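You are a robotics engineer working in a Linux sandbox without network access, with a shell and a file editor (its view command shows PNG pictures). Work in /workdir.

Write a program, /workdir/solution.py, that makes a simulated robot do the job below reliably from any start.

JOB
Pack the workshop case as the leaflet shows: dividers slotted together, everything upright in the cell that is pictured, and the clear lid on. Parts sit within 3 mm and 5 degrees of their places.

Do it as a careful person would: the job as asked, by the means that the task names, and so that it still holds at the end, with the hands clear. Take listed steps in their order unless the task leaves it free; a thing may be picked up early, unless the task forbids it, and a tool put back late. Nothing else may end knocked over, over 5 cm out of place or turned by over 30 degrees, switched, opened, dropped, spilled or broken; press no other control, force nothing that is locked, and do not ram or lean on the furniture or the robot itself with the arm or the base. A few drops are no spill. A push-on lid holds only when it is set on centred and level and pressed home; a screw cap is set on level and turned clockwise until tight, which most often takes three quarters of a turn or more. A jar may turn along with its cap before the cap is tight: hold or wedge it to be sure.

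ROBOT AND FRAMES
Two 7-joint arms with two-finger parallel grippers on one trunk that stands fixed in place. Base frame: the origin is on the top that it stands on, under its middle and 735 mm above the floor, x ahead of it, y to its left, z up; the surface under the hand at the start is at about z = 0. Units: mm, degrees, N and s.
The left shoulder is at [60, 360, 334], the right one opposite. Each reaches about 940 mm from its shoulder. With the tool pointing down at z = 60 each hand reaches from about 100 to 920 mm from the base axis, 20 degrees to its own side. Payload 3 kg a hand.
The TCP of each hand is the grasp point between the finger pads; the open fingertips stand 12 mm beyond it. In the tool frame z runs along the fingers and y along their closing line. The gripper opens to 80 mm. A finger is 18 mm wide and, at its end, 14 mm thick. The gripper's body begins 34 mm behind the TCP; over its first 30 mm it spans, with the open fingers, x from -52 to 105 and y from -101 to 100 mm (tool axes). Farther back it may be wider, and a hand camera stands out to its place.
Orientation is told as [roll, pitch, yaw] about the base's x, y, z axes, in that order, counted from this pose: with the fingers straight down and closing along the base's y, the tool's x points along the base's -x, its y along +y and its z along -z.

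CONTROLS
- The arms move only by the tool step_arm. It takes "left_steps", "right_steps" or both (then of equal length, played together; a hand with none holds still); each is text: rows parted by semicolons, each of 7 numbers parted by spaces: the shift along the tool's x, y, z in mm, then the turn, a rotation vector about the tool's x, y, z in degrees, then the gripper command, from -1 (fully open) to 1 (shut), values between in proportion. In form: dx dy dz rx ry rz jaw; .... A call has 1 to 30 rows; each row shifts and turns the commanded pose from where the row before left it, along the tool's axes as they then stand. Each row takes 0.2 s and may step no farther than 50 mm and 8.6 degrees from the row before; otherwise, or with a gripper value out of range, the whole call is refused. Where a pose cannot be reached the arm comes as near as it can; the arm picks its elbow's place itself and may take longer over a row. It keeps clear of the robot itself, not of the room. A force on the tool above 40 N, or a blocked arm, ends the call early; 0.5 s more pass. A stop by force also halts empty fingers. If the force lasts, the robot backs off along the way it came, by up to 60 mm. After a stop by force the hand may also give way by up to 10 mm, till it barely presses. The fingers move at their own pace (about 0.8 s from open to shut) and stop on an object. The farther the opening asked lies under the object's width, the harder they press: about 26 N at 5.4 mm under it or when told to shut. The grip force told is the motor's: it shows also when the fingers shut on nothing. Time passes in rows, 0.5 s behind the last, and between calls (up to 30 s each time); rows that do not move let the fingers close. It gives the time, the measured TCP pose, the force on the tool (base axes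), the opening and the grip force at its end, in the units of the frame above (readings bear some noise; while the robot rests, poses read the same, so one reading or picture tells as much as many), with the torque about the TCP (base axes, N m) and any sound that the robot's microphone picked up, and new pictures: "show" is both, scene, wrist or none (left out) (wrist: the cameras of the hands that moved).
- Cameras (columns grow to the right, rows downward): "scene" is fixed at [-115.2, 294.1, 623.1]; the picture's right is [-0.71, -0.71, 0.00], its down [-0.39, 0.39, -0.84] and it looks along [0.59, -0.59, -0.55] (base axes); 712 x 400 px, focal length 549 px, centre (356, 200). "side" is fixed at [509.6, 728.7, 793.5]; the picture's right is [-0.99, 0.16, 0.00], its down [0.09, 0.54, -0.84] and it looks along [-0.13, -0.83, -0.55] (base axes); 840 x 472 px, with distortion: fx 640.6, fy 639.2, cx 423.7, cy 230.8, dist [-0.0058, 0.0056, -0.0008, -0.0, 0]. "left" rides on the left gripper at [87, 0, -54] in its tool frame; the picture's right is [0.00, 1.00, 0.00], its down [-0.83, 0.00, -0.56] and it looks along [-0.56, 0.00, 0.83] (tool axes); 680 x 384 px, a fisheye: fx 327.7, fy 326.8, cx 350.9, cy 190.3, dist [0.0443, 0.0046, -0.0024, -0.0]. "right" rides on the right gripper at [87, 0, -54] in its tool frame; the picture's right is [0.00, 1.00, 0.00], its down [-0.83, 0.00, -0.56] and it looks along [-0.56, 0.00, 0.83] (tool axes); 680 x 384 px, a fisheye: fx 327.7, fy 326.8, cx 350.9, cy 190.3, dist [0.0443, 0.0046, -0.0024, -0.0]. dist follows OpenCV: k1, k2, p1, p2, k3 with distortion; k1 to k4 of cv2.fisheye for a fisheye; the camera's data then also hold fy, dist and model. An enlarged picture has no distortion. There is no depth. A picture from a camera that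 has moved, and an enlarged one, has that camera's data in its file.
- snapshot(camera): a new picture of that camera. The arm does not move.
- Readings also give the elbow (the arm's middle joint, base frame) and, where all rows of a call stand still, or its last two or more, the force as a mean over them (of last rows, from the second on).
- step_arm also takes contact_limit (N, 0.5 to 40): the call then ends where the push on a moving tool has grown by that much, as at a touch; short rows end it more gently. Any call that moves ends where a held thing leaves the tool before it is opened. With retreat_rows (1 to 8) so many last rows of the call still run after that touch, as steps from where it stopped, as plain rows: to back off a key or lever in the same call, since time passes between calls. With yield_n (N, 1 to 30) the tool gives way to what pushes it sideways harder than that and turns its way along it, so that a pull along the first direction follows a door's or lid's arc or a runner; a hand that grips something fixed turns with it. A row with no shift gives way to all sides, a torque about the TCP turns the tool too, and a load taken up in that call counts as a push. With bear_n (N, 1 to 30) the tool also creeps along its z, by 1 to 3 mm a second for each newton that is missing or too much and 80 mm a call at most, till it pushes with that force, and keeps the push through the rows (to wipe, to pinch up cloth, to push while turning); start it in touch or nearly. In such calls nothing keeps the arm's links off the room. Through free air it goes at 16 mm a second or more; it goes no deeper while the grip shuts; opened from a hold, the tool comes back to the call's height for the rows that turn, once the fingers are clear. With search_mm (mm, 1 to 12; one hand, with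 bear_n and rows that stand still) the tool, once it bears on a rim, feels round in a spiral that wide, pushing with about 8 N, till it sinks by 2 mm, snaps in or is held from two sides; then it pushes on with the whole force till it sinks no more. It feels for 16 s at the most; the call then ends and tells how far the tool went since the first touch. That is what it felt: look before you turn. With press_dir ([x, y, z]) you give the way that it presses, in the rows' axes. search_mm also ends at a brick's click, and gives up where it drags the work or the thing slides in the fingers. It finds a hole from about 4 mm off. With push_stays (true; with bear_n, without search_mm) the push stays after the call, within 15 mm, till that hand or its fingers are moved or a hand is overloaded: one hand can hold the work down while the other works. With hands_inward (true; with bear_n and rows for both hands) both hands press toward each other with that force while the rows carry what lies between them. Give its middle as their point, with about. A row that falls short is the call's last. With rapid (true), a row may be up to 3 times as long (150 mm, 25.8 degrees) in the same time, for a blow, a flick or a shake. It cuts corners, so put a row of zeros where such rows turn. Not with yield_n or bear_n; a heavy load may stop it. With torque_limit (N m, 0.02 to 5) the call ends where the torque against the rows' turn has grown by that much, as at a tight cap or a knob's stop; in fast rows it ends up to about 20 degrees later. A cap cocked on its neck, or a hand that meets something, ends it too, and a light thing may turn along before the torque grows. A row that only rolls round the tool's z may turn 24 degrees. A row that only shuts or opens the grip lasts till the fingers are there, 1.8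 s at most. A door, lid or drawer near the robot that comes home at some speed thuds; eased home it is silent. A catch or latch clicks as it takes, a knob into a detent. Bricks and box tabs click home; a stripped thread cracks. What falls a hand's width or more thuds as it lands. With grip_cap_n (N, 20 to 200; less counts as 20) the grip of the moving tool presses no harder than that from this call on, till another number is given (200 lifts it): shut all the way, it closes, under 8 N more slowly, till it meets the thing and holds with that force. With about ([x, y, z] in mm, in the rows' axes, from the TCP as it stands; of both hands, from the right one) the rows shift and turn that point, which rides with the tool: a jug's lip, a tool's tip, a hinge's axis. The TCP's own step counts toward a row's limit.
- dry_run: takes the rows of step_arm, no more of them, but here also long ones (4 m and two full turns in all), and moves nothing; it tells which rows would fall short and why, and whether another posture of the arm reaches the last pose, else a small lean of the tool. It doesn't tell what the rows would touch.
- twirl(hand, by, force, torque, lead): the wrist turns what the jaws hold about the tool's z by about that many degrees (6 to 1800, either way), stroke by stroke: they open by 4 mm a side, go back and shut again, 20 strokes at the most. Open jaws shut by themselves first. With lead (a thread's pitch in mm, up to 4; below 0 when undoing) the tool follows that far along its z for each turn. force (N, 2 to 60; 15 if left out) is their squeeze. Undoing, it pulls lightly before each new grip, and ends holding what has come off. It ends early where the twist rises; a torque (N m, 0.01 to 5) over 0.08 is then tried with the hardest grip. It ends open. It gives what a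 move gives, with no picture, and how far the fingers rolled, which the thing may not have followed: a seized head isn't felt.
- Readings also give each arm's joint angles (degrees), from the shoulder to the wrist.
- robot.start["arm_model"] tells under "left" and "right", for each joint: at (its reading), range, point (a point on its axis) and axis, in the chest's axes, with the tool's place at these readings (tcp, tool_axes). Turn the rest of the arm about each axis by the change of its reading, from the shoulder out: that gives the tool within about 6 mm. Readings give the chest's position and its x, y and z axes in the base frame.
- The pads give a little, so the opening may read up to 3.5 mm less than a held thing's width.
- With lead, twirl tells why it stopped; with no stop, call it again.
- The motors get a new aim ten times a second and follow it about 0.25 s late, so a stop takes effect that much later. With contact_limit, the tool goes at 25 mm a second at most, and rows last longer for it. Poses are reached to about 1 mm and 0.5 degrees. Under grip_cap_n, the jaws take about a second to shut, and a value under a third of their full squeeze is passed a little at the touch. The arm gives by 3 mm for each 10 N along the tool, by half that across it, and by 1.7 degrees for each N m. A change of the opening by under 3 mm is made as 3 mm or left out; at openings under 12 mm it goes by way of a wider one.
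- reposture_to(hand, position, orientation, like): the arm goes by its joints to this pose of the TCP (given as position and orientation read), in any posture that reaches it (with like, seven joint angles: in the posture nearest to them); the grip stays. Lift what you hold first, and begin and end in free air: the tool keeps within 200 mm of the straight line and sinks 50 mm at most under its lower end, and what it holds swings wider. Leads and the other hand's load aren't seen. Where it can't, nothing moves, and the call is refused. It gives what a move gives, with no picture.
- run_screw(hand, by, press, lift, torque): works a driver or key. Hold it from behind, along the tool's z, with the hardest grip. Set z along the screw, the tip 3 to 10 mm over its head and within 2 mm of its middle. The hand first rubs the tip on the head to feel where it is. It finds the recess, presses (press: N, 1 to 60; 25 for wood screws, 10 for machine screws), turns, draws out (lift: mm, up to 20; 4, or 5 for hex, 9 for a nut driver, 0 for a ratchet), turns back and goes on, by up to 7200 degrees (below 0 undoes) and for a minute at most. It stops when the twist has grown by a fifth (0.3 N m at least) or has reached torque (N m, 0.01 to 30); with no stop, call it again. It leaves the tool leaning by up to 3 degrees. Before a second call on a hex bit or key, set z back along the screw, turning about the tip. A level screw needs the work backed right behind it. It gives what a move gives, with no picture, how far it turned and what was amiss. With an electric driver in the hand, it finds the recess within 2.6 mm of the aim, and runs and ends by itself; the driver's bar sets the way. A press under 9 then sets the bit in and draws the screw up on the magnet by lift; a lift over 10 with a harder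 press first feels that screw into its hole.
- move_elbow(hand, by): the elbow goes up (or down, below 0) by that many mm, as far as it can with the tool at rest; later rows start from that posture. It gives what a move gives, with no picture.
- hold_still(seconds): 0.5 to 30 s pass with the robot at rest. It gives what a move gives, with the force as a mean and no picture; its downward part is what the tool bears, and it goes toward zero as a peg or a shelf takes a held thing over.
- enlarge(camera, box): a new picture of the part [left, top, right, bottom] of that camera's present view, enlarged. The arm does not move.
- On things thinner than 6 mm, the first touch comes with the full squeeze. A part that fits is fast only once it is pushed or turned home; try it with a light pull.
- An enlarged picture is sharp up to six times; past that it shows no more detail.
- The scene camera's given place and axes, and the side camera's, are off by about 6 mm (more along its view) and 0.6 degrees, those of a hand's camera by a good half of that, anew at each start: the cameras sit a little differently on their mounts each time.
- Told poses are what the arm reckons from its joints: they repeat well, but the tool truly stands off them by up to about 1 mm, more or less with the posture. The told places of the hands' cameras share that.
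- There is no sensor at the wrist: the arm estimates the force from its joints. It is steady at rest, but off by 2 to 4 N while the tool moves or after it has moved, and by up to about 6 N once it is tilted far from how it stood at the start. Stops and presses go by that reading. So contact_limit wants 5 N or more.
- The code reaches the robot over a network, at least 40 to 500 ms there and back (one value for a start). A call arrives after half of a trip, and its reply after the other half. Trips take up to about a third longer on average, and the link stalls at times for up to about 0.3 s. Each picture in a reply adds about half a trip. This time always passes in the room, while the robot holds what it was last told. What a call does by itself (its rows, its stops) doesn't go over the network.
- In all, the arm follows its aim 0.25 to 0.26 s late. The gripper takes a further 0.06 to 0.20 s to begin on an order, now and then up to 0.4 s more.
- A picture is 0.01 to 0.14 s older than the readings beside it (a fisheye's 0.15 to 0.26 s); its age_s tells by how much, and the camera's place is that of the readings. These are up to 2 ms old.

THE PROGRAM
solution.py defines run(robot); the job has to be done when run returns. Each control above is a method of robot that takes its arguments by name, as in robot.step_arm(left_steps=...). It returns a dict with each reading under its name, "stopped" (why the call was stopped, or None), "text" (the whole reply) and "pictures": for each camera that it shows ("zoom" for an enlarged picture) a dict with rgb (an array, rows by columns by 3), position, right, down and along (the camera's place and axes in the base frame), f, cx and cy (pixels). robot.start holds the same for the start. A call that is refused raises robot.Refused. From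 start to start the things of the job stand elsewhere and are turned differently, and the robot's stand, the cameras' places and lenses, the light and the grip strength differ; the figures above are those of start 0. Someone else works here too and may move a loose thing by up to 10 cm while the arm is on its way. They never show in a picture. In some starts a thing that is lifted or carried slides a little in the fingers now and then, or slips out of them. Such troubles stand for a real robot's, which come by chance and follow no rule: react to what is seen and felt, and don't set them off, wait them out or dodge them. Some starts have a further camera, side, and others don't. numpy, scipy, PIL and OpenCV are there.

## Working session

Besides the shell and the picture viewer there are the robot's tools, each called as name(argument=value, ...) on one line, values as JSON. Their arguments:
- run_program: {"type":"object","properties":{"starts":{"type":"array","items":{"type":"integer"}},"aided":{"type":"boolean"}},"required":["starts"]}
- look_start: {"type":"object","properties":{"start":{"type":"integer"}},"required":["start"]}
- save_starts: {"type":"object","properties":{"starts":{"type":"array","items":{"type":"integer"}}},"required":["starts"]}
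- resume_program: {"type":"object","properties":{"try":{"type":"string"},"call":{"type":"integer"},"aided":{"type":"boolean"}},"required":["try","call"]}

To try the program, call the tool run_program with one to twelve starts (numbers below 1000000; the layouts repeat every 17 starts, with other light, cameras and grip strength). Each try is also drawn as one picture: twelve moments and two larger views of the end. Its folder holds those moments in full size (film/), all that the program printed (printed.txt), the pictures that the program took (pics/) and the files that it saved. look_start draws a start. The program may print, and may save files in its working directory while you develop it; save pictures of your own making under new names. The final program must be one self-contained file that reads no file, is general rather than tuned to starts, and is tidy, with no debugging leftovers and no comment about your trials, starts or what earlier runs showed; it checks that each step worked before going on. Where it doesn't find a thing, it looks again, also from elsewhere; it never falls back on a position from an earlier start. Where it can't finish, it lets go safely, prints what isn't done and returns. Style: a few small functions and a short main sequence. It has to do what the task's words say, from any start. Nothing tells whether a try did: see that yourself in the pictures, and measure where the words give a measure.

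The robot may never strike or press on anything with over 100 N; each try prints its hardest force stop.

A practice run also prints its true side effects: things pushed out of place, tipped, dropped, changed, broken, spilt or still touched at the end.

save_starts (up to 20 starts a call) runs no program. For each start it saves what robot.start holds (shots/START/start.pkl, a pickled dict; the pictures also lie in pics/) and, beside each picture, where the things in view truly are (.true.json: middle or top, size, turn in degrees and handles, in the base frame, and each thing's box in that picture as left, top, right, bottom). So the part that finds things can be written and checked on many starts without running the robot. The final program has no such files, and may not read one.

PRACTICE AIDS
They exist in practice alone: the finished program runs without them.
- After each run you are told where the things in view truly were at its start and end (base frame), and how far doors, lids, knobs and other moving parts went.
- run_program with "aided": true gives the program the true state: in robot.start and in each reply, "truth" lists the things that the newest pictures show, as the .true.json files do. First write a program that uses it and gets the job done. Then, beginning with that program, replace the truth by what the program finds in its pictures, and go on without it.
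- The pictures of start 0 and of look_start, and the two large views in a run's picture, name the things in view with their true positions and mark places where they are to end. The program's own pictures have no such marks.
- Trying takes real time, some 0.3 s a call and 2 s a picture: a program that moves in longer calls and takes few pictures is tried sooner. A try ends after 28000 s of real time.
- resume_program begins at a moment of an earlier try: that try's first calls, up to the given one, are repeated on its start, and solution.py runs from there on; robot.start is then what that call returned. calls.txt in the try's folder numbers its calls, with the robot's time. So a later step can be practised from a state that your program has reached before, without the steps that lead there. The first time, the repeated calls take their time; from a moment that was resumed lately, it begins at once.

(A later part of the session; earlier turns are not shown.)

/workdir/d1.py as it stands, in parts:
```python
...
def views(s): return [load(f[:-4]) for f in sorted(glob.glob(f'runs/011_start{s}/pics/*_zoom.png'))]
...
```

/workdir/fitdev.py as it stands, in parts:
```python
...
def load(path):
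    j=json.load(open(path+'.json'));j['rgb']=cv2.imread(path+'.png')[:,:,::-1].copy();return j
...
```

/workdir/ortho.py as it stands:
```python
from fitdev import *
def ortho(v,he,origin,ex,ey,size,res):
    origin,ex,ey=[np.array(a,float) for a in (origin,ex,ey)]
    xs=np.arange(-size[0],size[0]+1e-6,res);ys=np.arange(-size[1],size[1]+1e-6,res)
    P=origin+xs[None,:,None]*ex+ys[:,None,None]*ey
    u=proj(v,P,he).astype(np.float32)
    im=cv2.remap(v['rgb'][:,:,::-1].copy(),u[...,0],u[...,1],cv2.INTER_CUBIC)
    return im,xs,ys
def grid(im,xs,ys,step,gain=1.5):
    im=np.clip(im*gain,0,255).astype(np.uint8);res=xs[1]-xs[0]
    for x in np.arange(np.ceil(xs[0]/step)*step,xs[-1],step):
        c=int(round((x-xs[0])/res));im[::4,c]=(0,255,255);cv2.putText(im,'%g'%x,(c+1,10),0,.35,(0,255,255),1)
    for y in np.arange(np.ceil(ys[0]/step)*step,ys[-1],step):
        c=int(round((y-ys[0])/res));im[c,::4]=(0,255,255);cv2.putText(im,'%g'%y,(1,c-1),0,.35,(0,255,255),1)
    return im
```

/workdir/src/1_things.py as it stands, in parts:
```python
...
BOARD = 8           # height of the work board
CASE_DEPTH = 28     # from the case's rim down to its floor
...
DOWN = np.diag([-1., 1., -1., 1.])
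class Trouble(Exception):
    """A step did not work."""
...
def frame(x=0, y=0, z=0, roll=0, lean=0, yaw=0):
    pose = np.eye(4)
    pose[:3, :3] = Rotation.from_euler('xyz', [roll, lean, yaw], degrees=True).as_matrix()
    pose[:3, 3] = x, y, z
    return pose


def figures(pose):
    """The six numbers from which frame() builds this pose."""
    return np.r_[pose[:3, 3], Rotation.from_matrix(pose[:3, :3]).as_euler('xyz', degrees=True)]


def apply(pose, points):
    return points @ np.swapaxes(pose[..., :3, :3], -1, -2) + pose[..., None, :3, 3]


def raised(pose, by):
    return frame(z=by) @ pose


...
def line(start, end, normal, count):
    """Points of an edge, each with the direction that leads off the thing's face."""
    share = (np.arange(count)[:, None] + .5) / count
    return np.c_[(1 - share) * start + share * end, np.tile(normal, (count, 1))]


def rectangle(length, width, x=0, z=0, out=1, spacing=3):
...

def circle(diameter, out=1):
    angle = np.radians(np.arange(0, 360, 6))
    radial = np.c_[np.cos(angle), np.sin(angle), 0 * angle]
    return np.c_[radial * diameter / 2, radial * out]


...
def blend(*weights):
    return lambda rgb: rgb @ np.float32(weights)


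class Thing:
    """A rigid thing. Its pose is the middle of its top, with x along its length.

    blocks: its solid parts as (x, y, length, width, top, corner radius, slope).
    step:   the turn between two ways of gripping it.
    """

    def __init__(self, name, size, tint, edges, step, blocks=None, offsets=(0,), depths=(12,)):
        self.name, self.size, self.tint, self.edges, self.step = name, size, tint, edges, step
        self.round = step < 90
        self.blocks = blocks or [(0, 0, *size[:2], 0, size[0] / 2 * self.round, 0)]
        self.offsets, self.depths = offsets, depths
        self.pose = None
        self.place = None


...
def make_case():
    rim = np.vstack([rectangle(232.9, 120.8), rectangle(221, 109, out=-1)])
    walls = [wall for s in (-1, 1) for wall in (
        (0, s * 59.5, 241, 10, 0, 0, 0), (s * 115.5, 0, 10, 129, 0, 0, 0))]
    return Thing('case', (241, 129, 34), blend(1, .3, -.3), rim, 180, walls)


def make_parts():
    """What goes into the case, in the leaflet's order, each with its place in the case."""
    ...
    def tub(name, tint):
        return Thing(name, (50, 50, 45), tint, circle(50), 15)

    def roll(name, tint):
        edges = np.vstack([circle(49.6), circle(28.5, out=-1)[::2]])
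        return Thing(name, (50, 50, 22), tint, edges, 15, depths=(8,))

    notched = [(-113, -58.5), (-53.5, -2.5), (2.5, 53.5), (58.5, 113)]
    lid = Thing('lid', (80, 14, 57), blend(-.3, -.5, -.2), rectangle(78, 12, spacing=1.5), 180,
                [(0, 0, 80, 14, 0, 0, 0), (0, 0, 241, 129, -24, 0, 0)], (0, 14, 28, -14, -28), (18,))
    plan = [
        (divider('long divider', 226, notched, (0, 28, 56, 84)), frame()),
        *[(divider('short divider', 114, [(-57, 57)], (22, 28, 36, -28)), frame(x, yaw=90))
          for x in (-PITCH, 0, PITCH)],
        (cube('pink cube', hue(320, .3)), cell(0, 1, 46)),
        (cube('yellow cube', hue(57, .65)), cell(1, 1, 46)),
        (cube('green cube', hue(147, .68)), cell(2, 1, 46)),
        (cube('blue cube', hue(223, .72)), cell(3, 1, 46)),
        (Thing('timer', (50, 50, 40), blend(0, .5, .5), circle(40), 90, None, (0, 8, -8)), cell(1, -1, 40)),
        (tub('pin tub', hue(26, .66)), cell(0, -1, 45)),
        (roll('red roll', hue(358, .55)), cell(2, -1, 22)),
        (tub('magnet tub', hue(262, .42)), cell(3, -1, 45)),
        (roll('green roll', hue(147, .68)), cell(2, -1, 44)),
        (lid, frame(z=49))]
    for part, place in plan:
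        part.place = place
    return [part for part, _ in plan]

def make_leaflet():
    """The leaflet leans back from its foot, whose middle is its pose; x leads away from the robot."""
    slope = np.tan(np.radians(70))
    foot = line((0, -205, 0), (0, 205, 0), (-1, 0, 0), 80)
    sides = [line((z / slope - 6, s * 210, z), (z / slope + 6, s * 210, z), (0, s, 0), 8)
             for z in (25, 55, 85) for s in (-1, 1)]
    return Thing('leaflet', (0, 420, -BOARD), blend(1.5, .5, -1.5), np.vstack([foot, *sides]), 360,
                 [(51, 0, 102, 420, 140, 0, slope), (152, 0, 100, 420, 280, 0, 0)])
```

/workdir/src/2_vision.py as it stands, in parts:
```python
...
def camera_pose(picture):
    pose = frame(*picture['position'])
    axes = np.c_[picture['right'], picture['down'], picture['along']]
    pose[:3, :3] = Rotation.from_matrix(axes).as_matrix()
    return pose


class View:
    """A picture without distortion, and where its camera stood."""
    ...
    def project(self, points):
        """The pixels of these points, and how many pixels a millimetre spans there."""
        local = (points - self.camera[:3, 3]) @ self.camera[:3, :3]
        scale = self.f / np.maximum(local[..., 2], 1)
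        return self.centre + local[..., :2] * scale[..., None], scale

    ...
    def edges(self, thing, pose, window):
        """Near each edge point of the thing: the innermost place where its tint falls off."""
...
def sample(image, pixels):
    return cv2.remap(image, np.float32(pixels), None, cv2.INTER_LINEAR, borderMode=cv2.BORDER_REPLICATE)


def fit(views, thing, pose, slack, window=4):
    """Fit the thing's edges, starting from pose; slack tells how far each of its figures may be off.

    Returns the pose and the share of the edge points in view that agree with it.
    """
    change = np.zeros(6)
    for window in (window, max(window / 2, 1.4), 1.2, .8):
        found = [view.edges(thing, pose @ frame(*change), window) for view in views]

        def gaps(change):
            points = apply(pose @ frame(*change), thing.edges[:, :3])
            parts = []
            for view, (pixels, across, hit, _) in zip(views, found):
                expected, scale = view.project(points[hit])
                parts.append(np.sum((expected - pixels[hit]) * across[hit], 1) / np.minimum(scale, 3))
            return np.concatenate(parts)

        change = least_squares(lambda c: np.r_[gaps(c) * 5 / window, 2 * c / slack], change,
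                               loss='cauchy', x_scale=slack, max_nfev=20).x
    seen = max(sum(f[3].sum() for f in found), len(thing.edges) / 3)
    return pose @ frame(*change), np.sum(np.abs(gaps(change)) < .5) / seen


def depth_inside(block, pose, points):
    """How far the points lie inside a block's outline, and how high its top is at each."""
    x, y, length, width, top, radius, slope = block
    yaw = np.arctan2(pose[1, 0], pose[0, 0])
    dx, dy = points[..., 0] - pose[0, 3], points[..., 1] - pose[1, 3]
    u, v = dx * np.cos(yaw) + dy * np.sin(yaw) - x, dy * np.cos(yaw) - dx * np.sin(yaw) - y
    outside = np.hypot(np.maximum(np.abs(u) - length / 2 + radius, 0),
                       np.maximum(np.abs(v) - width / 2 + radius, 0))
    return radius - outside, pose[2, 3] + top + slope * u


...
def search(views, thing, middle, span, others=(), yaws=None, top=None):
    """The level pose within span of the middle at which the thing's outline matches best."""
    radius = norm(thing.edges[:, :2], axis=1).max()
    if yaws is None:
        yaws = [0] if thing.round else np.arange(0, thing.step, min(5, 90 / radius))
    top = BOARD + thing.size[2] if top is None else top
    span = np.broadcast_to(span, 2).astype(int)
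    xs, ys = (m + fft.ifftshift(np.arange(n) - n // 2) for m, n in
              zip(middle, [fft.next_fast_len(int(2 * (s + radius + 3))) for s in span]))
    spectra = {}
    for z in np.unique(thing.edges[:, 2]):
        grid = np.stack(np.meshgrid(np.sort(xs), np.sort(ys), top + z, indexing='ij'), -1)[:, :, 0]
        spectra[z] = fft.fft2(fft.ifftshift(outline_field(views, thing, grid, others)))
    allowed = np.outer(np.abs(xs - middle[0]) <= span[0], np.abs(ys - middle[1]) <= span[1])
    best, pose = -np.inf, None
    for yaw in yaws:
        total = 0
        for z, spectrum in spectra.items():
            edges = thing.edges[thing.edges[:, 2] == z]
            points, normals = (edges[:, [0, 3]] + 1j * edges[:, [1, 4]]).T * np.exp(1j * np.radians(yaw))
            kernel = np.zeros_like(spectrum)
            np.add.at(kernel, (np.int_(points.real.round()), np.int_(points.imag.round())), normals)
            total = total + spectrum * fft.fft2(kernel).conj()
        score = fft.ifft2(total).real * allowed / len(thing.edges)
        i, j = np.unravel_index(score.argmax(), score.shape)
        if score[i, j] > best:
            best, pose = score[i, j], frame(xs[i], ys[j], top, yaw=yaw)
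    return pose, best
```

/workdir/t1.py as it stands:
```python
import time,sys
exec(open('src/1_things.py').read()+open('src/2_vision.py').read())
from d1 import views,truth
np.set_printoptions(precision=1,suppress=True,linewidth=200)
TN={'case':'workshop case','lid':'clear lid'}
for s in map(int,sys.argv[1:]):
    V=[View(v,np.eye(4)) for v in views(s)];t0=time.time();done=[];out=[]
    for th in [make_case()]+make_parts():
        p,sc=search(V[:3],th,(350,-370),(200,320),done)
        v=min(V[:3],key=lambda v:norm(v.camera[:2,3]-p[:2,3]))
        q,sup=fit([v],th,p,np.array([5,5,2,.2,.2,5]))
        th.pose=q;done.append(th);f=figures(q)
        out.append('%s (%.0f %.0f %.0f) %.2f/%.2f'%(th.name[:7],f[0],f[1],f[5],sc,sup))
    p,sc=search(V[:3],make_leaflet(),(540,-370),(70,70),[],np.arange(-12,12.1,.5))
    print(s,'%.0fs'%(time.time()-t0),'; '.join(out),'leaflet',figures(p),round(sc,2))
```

```bash
cd /workdir; python3 - <<'EOF'
s=open('src/2_vision.py').read()
a=s.index("    change = np.zeros(6)\n    for window");b=s.index("def depth_inside")
s=s[:a]+'''    change, slack = np.zeros(7), np.r_[slack, .3]
    for window in (window, max(window / 2, 1.4), 1.2, .8):
        found = [view.edges(thing, pose @ frame(*change[:6]), window) for view in views]

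        def gaps(change):
            points = apply(pose @ frame(*change[:6]), thing.edges[:, :3])
            parts = []
            for view, (pixels, across, hit, _) in zip(views, found):
                expected, scale = view.project(points[hit])
                gap = np.sum((expected - pixels[hit]) * across[hit], 1) + change[6]
                parts.append(gap / np.minimum(scale, 3))
            return np.concatenate(parts)

        def misfit(change):
            gap = gaps(change) * 5 / window
            return np.r_[np.sign(gap) * np.sqrt(np.log1p(gap ** 2)), 2 * change / slack]

        change = least_squares(misfit, change, x_scale=slack, method='lm', max_nfev=150).x
    seen = max(sum(f[3].sum() for f in found), len(thing.edges) / 3)
    return pose @ frame(*change[:6]), np.sum(np.abs(gaps(change)) < .5) / seen


'''+s[b:]
s=s.replace("np.arange(0, thing.step, min(5, 90 / radius))","np.arange(0, thing.symmetry, min(5, 90 / radius))")
open('src/2_vision.py','w').write(s)
s=open('src/1_things.py').read()
s=s.replace('''def circle(diameter, out=1):
    angle = np.radians(np.arange(0, 360, 6))''','''def circle(diameter, out=1, start=0, end=360):
    angle = np.radians(np.arange(start + 3, end, 6))''')
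s=s.replace('''    step:   the turn between two ways of gripping it.
''','''    symmetry: the least turn after which it is the same again.
''')
s=s.replace('''edges, step, blocks=None, offsets=(0,), depths=(12,)):
        self.name, self.size, self.tint, self.edges, self.step = name, size, tint, edges, step
        self.round = step < 90''','''edges, symmetry, blocks=None, offsets=(0,), depths=(12,)):
        self.name, self.size, self.tint, self.edges = name, size, tint, edges
        self.symmetry, self.round = symmetry, symmetry < 90''')
s=s.replace('''    lid = Thing('lid', (80, 14, 57), blend(-.3, -.5, -.2), rectangle(78, 12, spacing=1.5), 180,''','''    across = np.array([np.cos(np.radians(198)), np.sin(np.radians(198)), 0])
    dial = np.vstack([circle(40), circle(33.4, -1, 96, 192), line((0, 5, 0), (0, 15, 0), (-1, 0, 0), 15),
                      line(5 * across, 15 * across, np.cross(across, (0, 0, 1)), 15)])
    outline = np.vstack([rectangle(80, 14, spacing=1.5), rectangle(241, 129, z=-24, out=-1, spacing=5)])
    lid = Thing('lid', (241, 129, 57), blend(0, -.3, -.7), outline, 180,''')
s=s.replace("blend(0, .5, .5), circle(40), 90,","blend(0, .5, .5), dial, 360,")
open('src/1_things.py','w').write(s)
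EOF
cat > t2.py <<'EOF'
import time,sys
exec(open('src/1_things.py').read()+open('src/2_vision.py').read())
from d1 import views,truth
ims=[]
for s in (0,2,3,6,10,11):
    V=[View(v,np.eye(4)) for v in views(s)]
    xs,ys=np.meshgrid(np.arange(480,680.),np.arange(-730,-100.),indexing='ij');g=np.stack([xs,ys,0*xs],-1)
    row=[]
    for t in (blend(1.5,.5,-1.5),blend(1,.5,-.5),):
        a=np.where(ys<-400,sample(t(V[0].rgb),V[0].project(g)[0]),sample(t(V[2].rgb),V[2].project(g)[0]))
        row.append(np.clip(a*300+20,0,255))
    ims.append(np.hstack(row))
cv2.imwrite('v/a.png',np.vstack(ims))
EOF
python3 t1.py 0 1 2 3 4 6 9 11; python3 t2.py
```

```text
0 17s case (308 -373 90) 0.77/0.90; long di (403 -209 -0) 0.90/1.00; short d (324 -158 -0) 0.91/1.00; short d (459 -159 -0) 0.91/1.00; short d (459 -109 -0) 0.90/1.00; pink cu (492 -554 90) 0.89/0.66; yellow  (328 -635 90) 0.89/0.78; green c (243 -553 90) 0.85/0.75; blue cu (493 -636 -0) 0.86/0.94; timer (328 -553 -90) 0.91/1.00; pin tub (409 -635 0) 0.91/0.78; red rol (410 -554 4) 0.89/0.91; magnet  (235 -106 -0) 0.94/1.00; green r (244 -633 0) 0.87/0.93; lid (460 -374 90) 0.46/0.59 leaflet [ 556.  -366.     0.     0.     0.     0.5] 0.53
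1 16s case (244 -364 91) 0.78/0.93; long di (337 -198 1) 0.86/0.97; short d (392 -147 1) 0.89/1.00; short d (392 -97 1) 0.87/1.00; short d (256 -148 1) 0.87/1.00; pink cu (432 -541 91) 0.89/0.92; yellow  (267 -625 90) 0.87/0.73; green c (182 -544 1) 0.64/1.00; blue cu (433 -624 1) 0.86/0.95; timer (267 -543 -89) 0.90/1.00; pin tub (349 -624 -0) 0.92/0.98; red rol (349 -542 -0) 0.89/0.99; magnet  (167 -97 0) 0.57/0.64; green r (185 -625 -0) 0.86/0.88; lid (404 -362 91) 0.53/0.70 leaflet [ 521.  -373.     0.     0.     0.     5.5] 0.65
2 15s case (290 -369 91) 0.81/0.90; long di (381 -202 1) 0.89/0.99; short d (301 -154 1) 0.91/0.98; short d (436 -151 1) 0.90/0.98; short d (434 -101 1) 0.89/0.98; pink cu (477 -545 1) 0.91/1.00; yellow  (315 -630 1) 0.90/0.80; green c (228 -551 1) 0.87/0.77; blue cu (479 -627 1) 0.89/0.97; timer (313 -549 -88) 0.92/1.00; pin tub (396 -628 0) 0.93/0.88; red rol (394 -547 3) 0.92/0.89; magnet  (211 -104 -0) 0.94/0.87; green r (231 -631 0) 0.88/0.87; lid (450 -366 91) 0.46/0.65 leaflet [ 546. -369.    0.    0.    0.    0.] 0.59
3 16s case (298 -373 92) 0.68/0.89; long di (386 -205 2) 0.86/0.94; short d (306 -158 2) 0.91/0.98; short d (438 -154 2) 0.91/0.98; short d (439 -105 2) 0.90/0.98; pink cu (485 -547 1) 0.86/0.86; yellow  (325 -632 2) 0.89/0.72; green c (241 -554 2) 0.83/0.70; blue cu (487 -627 2) 0.86/0.94; timer (323 -552 -88) 0.91/0.94; pin tub (405 -629 -0) 0.91/0.70; red rol (403 -549 -6) 0.87/0.88; magnet  (218 -109 5) 0.92/0.77; green r (242 -634 -0) 0.86/0.91; lid (453 -365 92) 0.49/0.46 leaflet [ 540. -368.    0.    0.    0.    0.] 0.55
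4 14s case (262 -373 92) 0.77/0.93; long di (352 -205 2) 0.89/1.00; short d (406 -154 2) 0.92/1.00; short d (405 -104 2) 0.90/1.00; short d (271 -158 2) 0.90/1.00; pink cu (453 -548 1) 0.90/1.00; yellow  (290 -635 2) 0.89/0.77; green c (202 -554 2) 0.80/0.75; blue cu (455 -630 1) 0.87/0.95; timer (288 -553 -88) 0.90/1.00; pin tub (372 -632 0) 0.92/0.95; red rol (370 -550 -2) 0.89/1.00; magnet  (179 -107 -2) 0.78/0.77; green r (206 -636 -0) 0.86/0.90; lid (422 -369 92) 0.45/0.69 leaflet [ 527. -363.    0.    0.    0.   -2.] 0.65
6 15s case (311 -370 90) 0.73/0.88; long di (407 -205 -0) 0.90/0.99; short d (327 -155 0) 0.91/1.00; short d (463 -104 0) 0.91/0.98; short d (463 -155 0) 0.90/0.98; pink cu (499 -550 1) 0.86/0.89; yellow  (332 -633 -0) 0.90/0.75; green c (246 -551 90) 0.81/0.75; blue cu (499 -633 0) 0.85/0.95; timer (331 -550 -90) 0.90/1.00; pin tub (414 -633 0) 0.91/0.75; red rol (415 -550 -0) 0.88/0.86; magnet  (236 -102 -0) 0.94/0.80; green r (247 -632 0) 0.86/0.58; lid (463 -370 90) 0.45/0.43 leaflet [ 552. -370.    0.    0.    0.    0.] 0.49
9 14s case (307 -371 90) 0.81/0.90; long di (402 -206 -0) 0.91/0.99; short d (322 -156 -0) 0.91/1.00; short d (458 -156 -0) 0.90/1.00; short d (457 -107 -0) 0.90/1.00; pink cu (491 -552 -0) 0.91/1.00; yellow  (326 -633 0) 0.89/0.80; green c (242 -550 90) 0.86/0.75; blue cu (491 -634 -0) 0.87/0.94; timer (327 -551 -90) 0.91/1.00; pin tub (408 -633 0) 0.92/0.73; red rol (409 -552 4) 0.90/0.82; magnet  (233 -103 -0) 0.94/0.87; green r (243 -631 0) 0.86/0.82; lid (459 -371 90) 0.49/0.63 leaflet [ 545. -372.    0.    0.    0.    0.] 0.55
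11 15s case (308 -371 90) 0.82/0.91; long di (403 -205 0) 0.93/0.99; short d (459 -155 0) 0.93/0.98; short d (323 -155 0) 0.92/1.00; short d (458 -105 0) 0.92/1.00; pink cu (492 -550 0) 0.93/1.00; yellow  (328 -632 0) 0.93/1.00; green c (243 -550 0) 0.89/0.75; blue cu (493 -632 90) 0.90/0.94; timer (328 -551 -90) 0.94/1.00; pin tub (409 -631 0) 0.94/0.75; red rol (410 -551 -5) 0.92/0.84; magnet  (234 -103 -0) 0.95/0.87; green r (244 -632 -0) 0.91/0.94; lid (460 -370 90) 0.51/0.61 leaflet [ 544. -370.    0.    0.    0.    0.] 0.6[ WARN:0@0.914] global loadsave.cpp:1063 imwrite_ Unsupported depth image for selected encoder is fallbacked to CV_8U.
```

View /workdir/v/a.png

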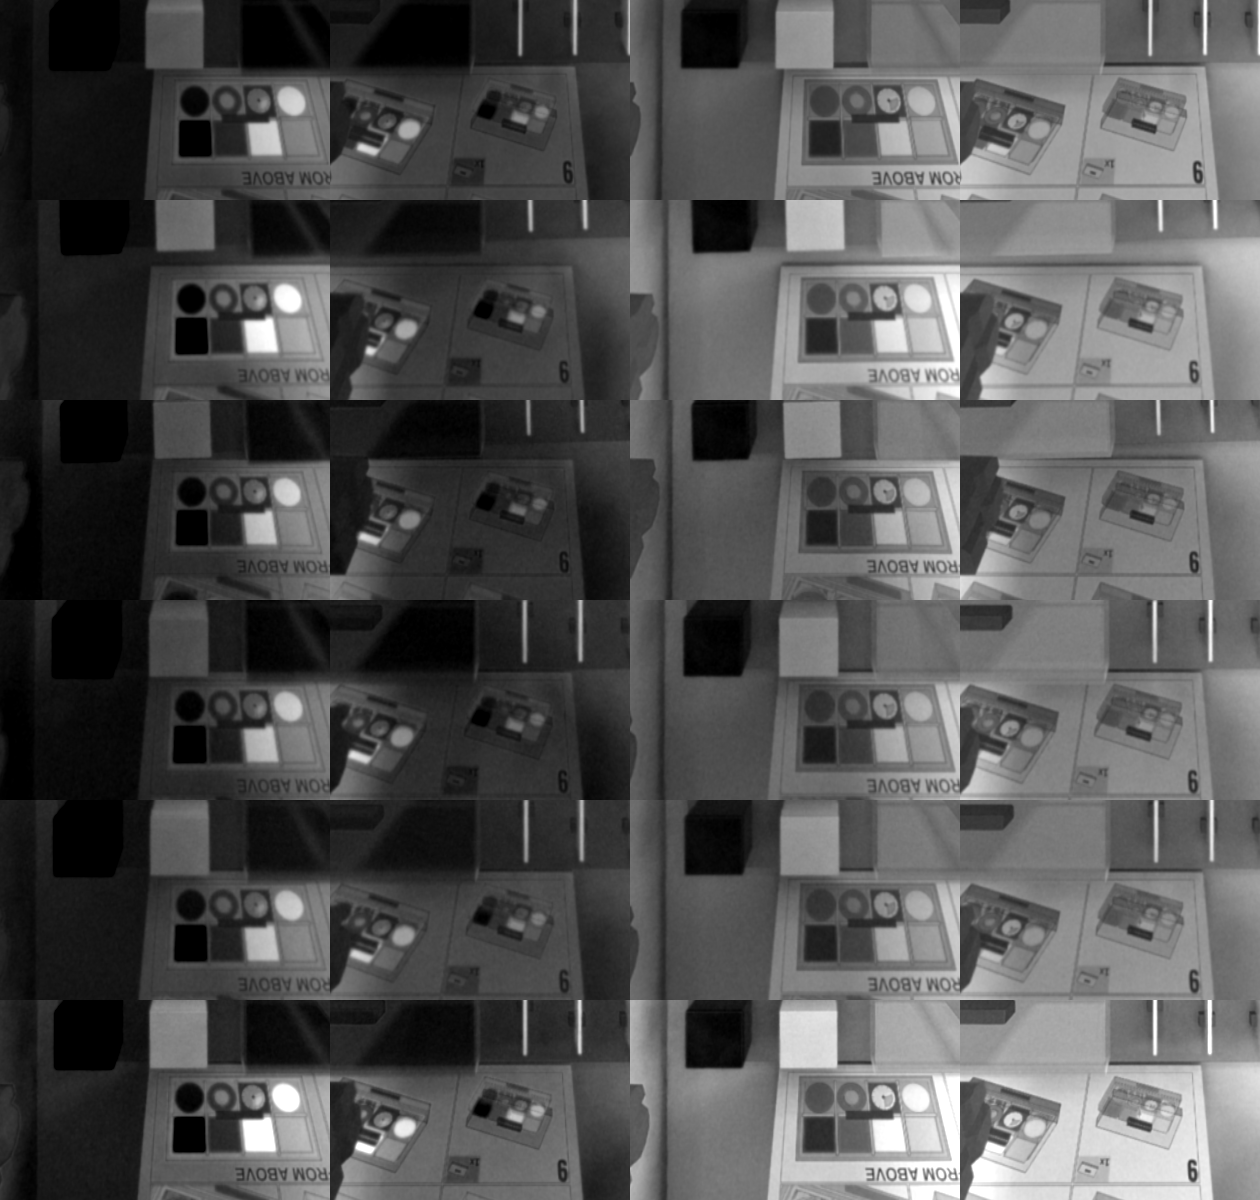

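```bash
cd /workdir; python3 - <<'EOF'
s=open('src/1_things.py').read()
a=s.index("def make_leaflet")
s=s[:a]+'''def make_leaflet():
    """The leaflet leans back from its foot, whose middle is its pose; x leads away from the robot."""
    slope, edges = np.tan(np.radians(70)), []
    for inset, out in ((0, 1), (7, -1), (9, 1)):    # the paper's edge and both sides of a printed line
        edges.append(line((inset / slope, -200, inset), (inset / slope, 200, inset), (-out, 0, 0), 50))
        for z, s in product((25, 55, 85), (-1, 1)):
            y = s * (210 - inset)
            edges.append(line((z / slope - 6, y, z), (z / slope + 6, y, z), (0, s * out, 0), 8))
    return Thing('leaflet', (0, 420, -BOARD), blend(1, .5, -.5), np.vstack(edges), 360,
                 [(51, 0, 102, 420, 140, 0, slope), (152, 0, 100, 420, 280, 0, 0)])


def make_room():
    """What never moves: the wall, the right arm's pedestal and the workplace next to this one."""
    room = Thing('room', (0, 0, 0), None, None, 360, [
        (400, 0, 1000, 1600, BOARD, 0, 0), (400, -800, 1000, 200, 2000, 0, 0),
        (60, -360, 160, 160, 500, 80, 0), (400, 213, 500, 400, 115, 0, 0)])
    room.pose = frame()
    return room
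'''
open('src/1_things.py','w').write(s)
EOF
cat > src/3_arm.py <<'EOF'


# ---------------------------------------------------------------- arms

def hand_points():
    """Points on the hand in the tool frame: x, y, z, the finger they ride on, the room they need."""
    points = [(x, side * y, z, side, 1.5)
              for side, x, z in product((-1, 1), (-9, 0, 9), (12, 8, 4, 0, -6, -15, -25))
              for y in np.linspace(0, np.interp(z, (-25, -6), (26, 14)), 5)]
    shell = [(side * x, y, z) for side in (-1, 1) for x, z in ((19, -34), (30, -52), (30, -95), (20, -135))
             for y in np.linspace(-101, 101, 15)]
    shell += [(x, y, z) for x, z in ((-52, -45), (-52, -80), (-38, -45), (105, -58), (86, -41), (70, -62))
              for y in (-17, 0, 17)]
    shell += [(46 * np.cos(a), 46 * np.sin(a), z) for a in np.radians(range(0, 360, 45))
              for z in (-110, -170, -230, -280)]
    return np.vstack([points, np.c_[shell, np.tile((0, 4), (len(shell), 1))]])


HAND = hand_points()


def headroom(poses, gap, obstacles, caution=1):
    """How far the hand could sink from each of these poses before it comes too near to anything."""
    points = apply(poses, HAND[:, :3] + np.outer(HAND[:, 3], (0, gap / 2, 0)))
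    margin, room = HAND[:, 4] * caution, np.full(poses.shape[:-2], np.inf)
    for thing in obstacles:
        for block in thing.blocks:
            inside, top = depth_inside(block, thing.pose, points)
            over = np.where(inside > -margin, points[..., 2] - top - margin * (1 + block[-1]), np.inf)
            room = np.minimum(room, over.min(-1))
    return room


def rows_between(start, end, jaw, step):
    turn = Rotation.from_matrix(start[:3, :3].T @ end[:3, :3]).as_rotvec(degrees=True)
    shift = start[:3, :3].T @ (end[:3, 3] - start[:3, 3])
    count = max(1, int(np.ceil(max(norm(shift) / step, norm(turn) / 8))))
    back = [Rotation.from_rotvec(-turn * i / count, degrees=True) for i in range(count)]
    return [' '.join(f'{v:.3f}' for v in (*b.apply(shift) / count, *turn / count, jaw)) for b in back]


class Arm:
    def __init__(self, robot, side, shoulder, headings, rest, open_air):
        self.robot, self.side, self.headings, self.rest = robot, side, headings, rest
        self.shoulder, self.open_air = np.array(shoulder), np.array(open_air)
        self.gap, self.mount, self.calibrated = 80, np.eye(4), False
        self.load = self.grip = None    # the thing held, and its pose in the tool frame
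        self.read(robot.start)
        self.lens = robot.start['pictures'][side]
        self.eye = inv(self.pose) @ camera_pose(self.lens)

    def read(self, reply):
        self.pose = frame(*reply[self.side + '_position'], *reply[self.side + '_orientation']) @ DOWN
        self.opening = reply[self.side + '_finger_gap']
        return reply.get('stopped')

    def heading(self, poses):
        """The way the hand leans, counted within the range that its wrist can turn."""
        yaw = np.degrees(np.arctan2(-poses[..., 0, 1], poses[..., 1, 1]))
        middle = np.mean(self.headings)
        return (yaw - middle + 180) % 360 - 180 + middle

    def reaches(self, poses):
        """Whether the wrist is neither too near to the shoulder for the elbow nor too far."""
        axis = poses[..., :3, 2]
        wrist = poses[..., :3, 3] - 207 * axis - self.shoulder
        along = np.sum(wrist * axis, -1)
        stretch = np.hypot(along, norm(wrist - along[..., None] * axis, axis=-1) - 88)
        heading = self.heading(poses)
        return (stretch > 218) & (stretch < 695) & (heading > self.headings[0]) & (heading < self.headings[1])

    def move(self, *poses, step=45, **limits):
        """Go straight from pose to pose. Returns why the arm stopped early, or None."""
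        poses = self.pose, *poses
        rows = [row for start, end in zip(poses, poses[1:])
                for row in rows_between(start, end, 1 - self.gap / 40, step)]
        for first in range(0, len(rows), 30):
            steps = {self.side + '_steps': ';'.join(rows[first:first + 30])}
            stopped = self.read(self.robot.step_arm(**steps, **limits))
            if stopped:
                return stopped

    def go(self, *poses):
        stopped = self.move(*poses)
        if stopped or norm(self.pose[:3, 3] - poses[-1][:3, 3]) > 6:
            raise Trouble(f'the {self.side} arm did not get where it should: {stopped}')

    def travel(self, goal, obstacles, height=140):
        """Go up, over and down to the goal; bend the way toward open air where it is not clear."""
        start, end = (np.r_[figures(p @ DOWN)[:5], self.heading(p)] for p in (self.pose, goal))
        start[2], end[2] = max(start[2], height), max(end[2], height)
        way = []
        for spot in np.linspace(start, end, 2 + int(max(norm((end - start)[:3]) / 44, norm((end - start)[3:]) / 7.5))):
            for _ in range(60):
                pose = frame(*spot) @ DOWN
                if self.reaches(pose) and headroom(pose, self.opening, obstacles) > 0:
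                    break
                spot[:3] += 4 * (self.open_air - spot[:3]) / (norm(self.open_air - spot[:3]) + 1e-9)
            way.append(pose)
        self.go(raised(self.pose, np.clip(height - self.pose[2, 3], 0, 45)), *way,
                raised(goal, np.clip(height - goal[2, 3], 0, 25)), goal)

    def set_gap(self, gap):
        self.gap = gap
        self.move(self.pose)
        self.read(self.robot.hold_still(seconds=.5))

    def look(self, points):
        """An enlarged picture from the hand's camera that takes in these points."""
        self.read(self.robot.hold_still(seconds=.5))
        local = apply(inv(self.pose @ self.eye), points)
        angles = np.arctan2(local[:, :2], local[:, 2:])
        rows, columns = self.lens['rgb'].shape[:2]
        half = min(np.ptp(angles, axis=0).max() / 2 + .1, .9) * self.lens['f']
        middle = (self.lens['cx'], self.lens['cy']) + (angles.min(0) + angles.max(0)) / 2 * self.lens['f']
        u, v = np.clip(middle, (half, 10), (columns - half, rows - 10))
        box = [int(u - half), int(v - 10), int(u + half), int(v + 10)]
        return View(self.robot.enlarge(camera=self.side, box=box)['pictures']['zoom'], self.mount)
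EOF
cat > src/4_plan.py <<'EOF'


# ---------------------------------------------------------------- planning

def grip_pose(lean, offset, depth):
    """The tool in a thing's frame, with the fingertips reaching depth below its top."""
    tip = 12 * np.cos(np.radians(lean)) + 9 * np.sin(np.radians(lean))
    return frame(offset, 0, tip - depth, lean=lean) @ DOWN


def jaw_width(thing):
    return {'lid': 14}.get(thing.name, thing.size[1])


def plan_move(arms, thing, start, target, obstacles):
    """The easiest grip with which one arm can take the thing at start and leave it at the target.

    Returns the arm, the grip at the start, the pose in which the thing ends (the target, or one that
    looks the same) and how far above that it has to be let go; None if there is no such grip.
    """
    ways = np.array(list(product(range(0, 53, 4), thing.offsets, thing.depths)))
    grips = np.array([grip_pose(*way) for way in ways])
    yaws = np.arange(0, 360, min(thing.symmetry, 180 if thing.size[0] > 60 else 90))
    turns = np.array([frame(yaw=yaw) for yaw in yaws])
    twists = (0, -7, 7) if thing.size[0] < 60 and not thing.round else (0,)
    takes = np.array([frame(yaw=twist) for twist in twists])[:, None, None] @ turns[:, None] @ grips
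    picks, places = start @ takes, target @ turns[:, None] @ grips
    gap = jaw_width(thing)

    pick_cost = np.where(headroom(picks, gap + 12, obstacles) > 0, np.abs(twists)[:, None, None], np.inf)
    pick_cost += 6 * (headroom(picks, gap + 12, obstacles, caution=2.5) < 0)
    drop = np.maximum(-headroom(places, gap + 7, obstacles), 0)
    limit = 1 if thing.size[0] > 60 else CASE_DEPTH + 4
    place_cost = np.where(drop < limit, drop, np.inf)
    place_cost += .25 * np.abs(ways[:, 0] - 16) + .15 * np.abs(ways[:, 1]) + 4 * (ways[:, 1] < 0)
    same = np.where((yaws[:, None] - yaws) % thing.symmetry == 0, 0, np.inf)

    best, plan = np.inf, None
    for rank, arm in enumerate(arms):
        def unreachable(poses, *heights):
            return np.where(np.all([arm.reaches(frame(z=h) @ poses) for h in heights], 0), 0, np.inf)

        cost = ((pick_cost + unreachable(picks, 0, 50))[:, :, None] + same[:, :, None] + 25 * rank
                + place_cost + unreachable(places, 0, 55)
                + .03 * np.abs(arm.heading(picks)[:, :, None] - arm.heading(places)))
        if cost.min() < best:
            best, (twist, i, j, way) = cost.min(), np.unravel_index(cost.argmin(), cost.shape)
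            plan = arm, takes[twist, i, way], target @ turns[j] @ inv(turns[i]), drop[j, way]
    return plan
EOF
cat > t3.py <<'EOF'
import time,sys,pickle
exec(''.join(open(f'src/{n}.py').read() for n in('1_things','2_vision','3_arm','4_plan')))
from d1 import views,truth
np.set_printoptions(precision=1,suppress=True,linewidth=200)
class Rb: pass
def setup(s):
    rb=Rb();rb.start=pickle.load(open(f'shots/{s}/start.pkl','rb'))
    arms=[Arm(rb,'right',(60,-360,334),(-135,135),None,(420,-380,230)),Arm(rb,'left',(60,360,334),(-275,55),None,(400,-150,230))]
    V=[View(v,np.eye(4)) for v in views(s)];done=[]
    case=make_case();parts=make_parts()
    B={0:(307,-370,0),1:(250,-363,1),2:(287,-369,1.3),3:(298,-374,1.6),4:(263,-375,1.9),5:(290,-375,.9)}[s if s<6 else 0]
    N=[(307,-370,-90),(402,-205,0),(457,-105,0),(457,-155,0),(322,-155,0),(492,-550,0),(327,-632,0),(242,-550,0),(492,-632,0),(327,-550,-90),(409,-632,0),(409,-550,0),(232,-102,0),(242,-632,0),(467,-370,-90)]
    for th,n in zip([case]+parts,N): th.pose=frame(B[0],B[1],yaw=B[2])@frame(n[0]-307,n[1]+370,8+th.size[2],yaw=n[2])
    lf=make_leaflet();lf.pose,sc=search(V[:3],lf,(540,-370),(70,70),[],np.arange(-12,12.1,.5))
    print('START',s,'leaflet',figures(lf.pose),round(sc,2))
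    return arms,case,parts,lf
if __name__=='__main__':
  for s in map(int,sys.argv[1:]):
    arms,case,parts,lf=setup(s);room=make_room();out=[]
    for p in parts:
        t0=time.time()
        r=plan_move(arms,p,p.pose,case.pose@p.place,[room,lf,case]+[q for q in parts if q is not p])
        if r is None: out.append(p.name+' NONE');p.pose=case.pose@p.place;continue
        arm,g,end,drop=r;a=p.pose@g;b=end@g
        out.append('%s %s ψ%.0f→%.0f θ%.0f o%.0f d%.0f'%(p.name[:7],arm.side[0],arm.heading(a),arm.heading(b),figures(a@DOWN)[4],g[:2,3]@-g[:2,0]/norm(g[:2,0]),drop))
        p.pose=end
    print('  ','; '.join(out),'%.1fs'%(time.time()-t0))
EOF
python3 t3.py 0 1 2 3 4 5 6 10
```

```text
START 0 leaflet [ 547.  -367.     0.     0.     0.     0.5] 0.28
   long di l ψ-180→-270 θ16 o0 d0; short d r ψ0→0 θ16 o22 d0; short d r ψ0→0 θ16 o22 d0; short d r ψ0→0 θ16 o22 d0; pink cu r ψ0→0 θ16 o0 d0; yellow  r ψ90→90 θ36 o0 d0; green c r ψ0→-90 θ28 o0 d0; blue cube NONE; timer r ψ0→0 θ24 o0 d2; pin tub r ψ60→30 θ36 o0 d8; red rol r ψ0→0 θ24 o0 d28; magnet  r ψ0→0 θ20 o0 d0; green r r ψ60→30 θ36 o0 d6; lid r ψ-90→-90 θ44 o14 d0 0.1s
START 1 leaflet [ 521.  -374.     0.     0.     0.     5.5] 0.34
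   long di l ψ-179→-269 θ16 o0 d0; short d r ψ1→1 θ24 o22 d0; short d r ψ1→1 θ24 o28 d0; short d r ψ1→1 θ24 o22 d0; pink cu r ψ1→1 θ24 o0 d0; yellow cube NONE; green c r ψ1→1 θ32 o0 d14; blue cu r ψ91→-89 θ36 o0 d0; timer r ψ1→1 θ36 o8 d2; pin tub r ψ46→46 θ40 o0 d8; red rol r ψ1→1 θ40 o0 d28; magnet  r ψ-14→-14 θ32 o0 d0; green r r ψ46→46 θ52 o0 d13; lid l ψ-269→-269 θ16 o0 d0 0.1s
START 2 leaflet [ 545. -367.    0.    0.    0.    0.] 0.34
   long di l ψ-179→-269 θ16 o0 d0; short d r ψ1→1 θ16 o22 d0; short d r ψ1→1 θ16 o22 d0; short d r ψ1→1 θ16 o22 d0; pink cu r ψ1→1 θ16 o0 d0; yellow  r ψ91→91 θ44 o0 d5; green c r ψ1→-89 θ36 o0 d0; blue cu r ψ84→-96 θ28 o0 d0; timer r ψ1→1 θ28 o0 d2; pin tub r ψ61→31 θ32 o0 d8; red rol r ψ1→1 θ28 o0 d28; magnet  r ψ1→1 θ24 o0 d0; green r r ψ46→46 θ44 o0 d6; lid r ψ-89→-89 θ48 o28 d0 0.1s
START 3 leaflet [ 539. -366.    0.    0.    0.    0.] 0.27
   long di r ψ2→-88 θ24 o84 d0; short d r ψ2→2 θ16 o22 d0; short d r ψ2→2 θ16 o22 d0; short d r ψ2→2 θ16 o22 d0; pink cu r ψ2→2 θ16 o0 d0; yellow  r ψ92→92 θ40 o0 d0; green c r ψ2→-88 θ32 o0 d0; blue cube NONE; timer r ψ2→2 θ28 o0 d2; pin tub r ψ62→32 θ36 o0 d8; red rol r ψ-13→-13 θ24 o0 d28; magnet  r ψ-28→-28 θ20 o0 d0; green r r ψ62→47 θ40 o0 d5; lid r ψ-88→-88 θ40 o28 d0 0.1s
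START 4 leaflet [ 527. -362.    0.    0.    0.   -2.] 0.42
   long di l ψ-178→-268 θ16 o0 d0; short d r ψ2→2 θ20 o28 d0; short d r ψ2→2 θ20 o28 d0; short d r ψ2→2 θ20 o22 d0; pink cu r ψ2→2 θ20 o0 d0; yellow  r ψ85→-5 θ32 o0 d14; green c r ψ2→-88 θ40 o8 d0; blue cu r ψ92→-88 θ36 o-8 d0; timer r ψ2→2 θ36 o8 d2; pin tub r ψ62→32 θ36 o0 d8; red rol r ψ2→2 θ36 o0 d27; magnet  r ψ-13→-13 θ28 o0 d0; green roll NONE; lid r ψ-88→-88 θ52 o28 d0 0.1s
START 5 leaflet [ 546.  -393.     0.     0.     0.     0.5] 0.43
   long di l ψ-179→-269 θ16 o0 d0; short d r ψ1→1 θ16 o22 d0; short d r ψ1→1 θ16 o22 d0; short d r ψ1→1 θ16 o22 d0; pink cu r ψ1→1 θ16 o0 d0; yellow  r ψ91→91 θ44 o0 d5; green c r ψ1→-89 θ36 o0 d0; blue cube NONE; timer r ψ1→1 θ28 o0 d2; pin tub r ψ61→31 θ36 o0 d8; red rol r ψ1→1 θ28 o0 d28; magnet  r ψ1→1 θ24 o0 d0; green r r ψ61→46 θ48 o0 d9; lid r ψ-89→-89 θ48 o14 d0 0.1s
START 6 leaflet [ 552. -370.    0.    0.    0.    0.] 0.3
   long di r ψ0→-90 θ24 o84 d0; short d r ψ0→0 θ16 o22 d0; short d r ψ0→0 θ16 o22 d0; short d r ψ0→0 θ16 o22 d0; pink cu r ψ0→0 θ16 o0 d0; yellow  r ψ90→90 θ36 o0 d0; green c r ψ0→-90 θ28 o0 d0; blue cube NONE; timer r ψ0→0 θ24 o0 d2; pin tub r ψ60→30 θ36 o0 d8; red rol r ψ0→0 θ24 o0 d28; magnet  r ψ0→0 θ20 o0 d0; green r r ψ60→30 θ36 o0 d6; lid r ψ-90→-90 θ48 o0 d0 0.1s
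START 10 leaflet [ 551. -369.    0.    0.    0.    0.] 0.32
   long di r ψ0→-90 θ24 o84 d0; short d r ψ0→0 θ16 o22 d0; short d r ψ0→0 θ16 o22 d0; short d r ψ0→0 θ16 o22 d0; pink cu r ψ0→0 θ16 o0 d0; yellow  r ψ90→90 θ36 o0 d0; green c r ψ0→-90 θ28 o0 d0; blue cube NONE; timer r ψ0→0 θ24 o0 d2; pin tub r ψ60→30 θ36 o0 d8; red rol r ψ0→0 θ24 o0 d28; magnet  r ψ0→0 θ20 o0 d0; green r r ψ60→30 θ36 o0 d6; lid r ψ-90→-90 θ48 o0 d0 0.1s
```

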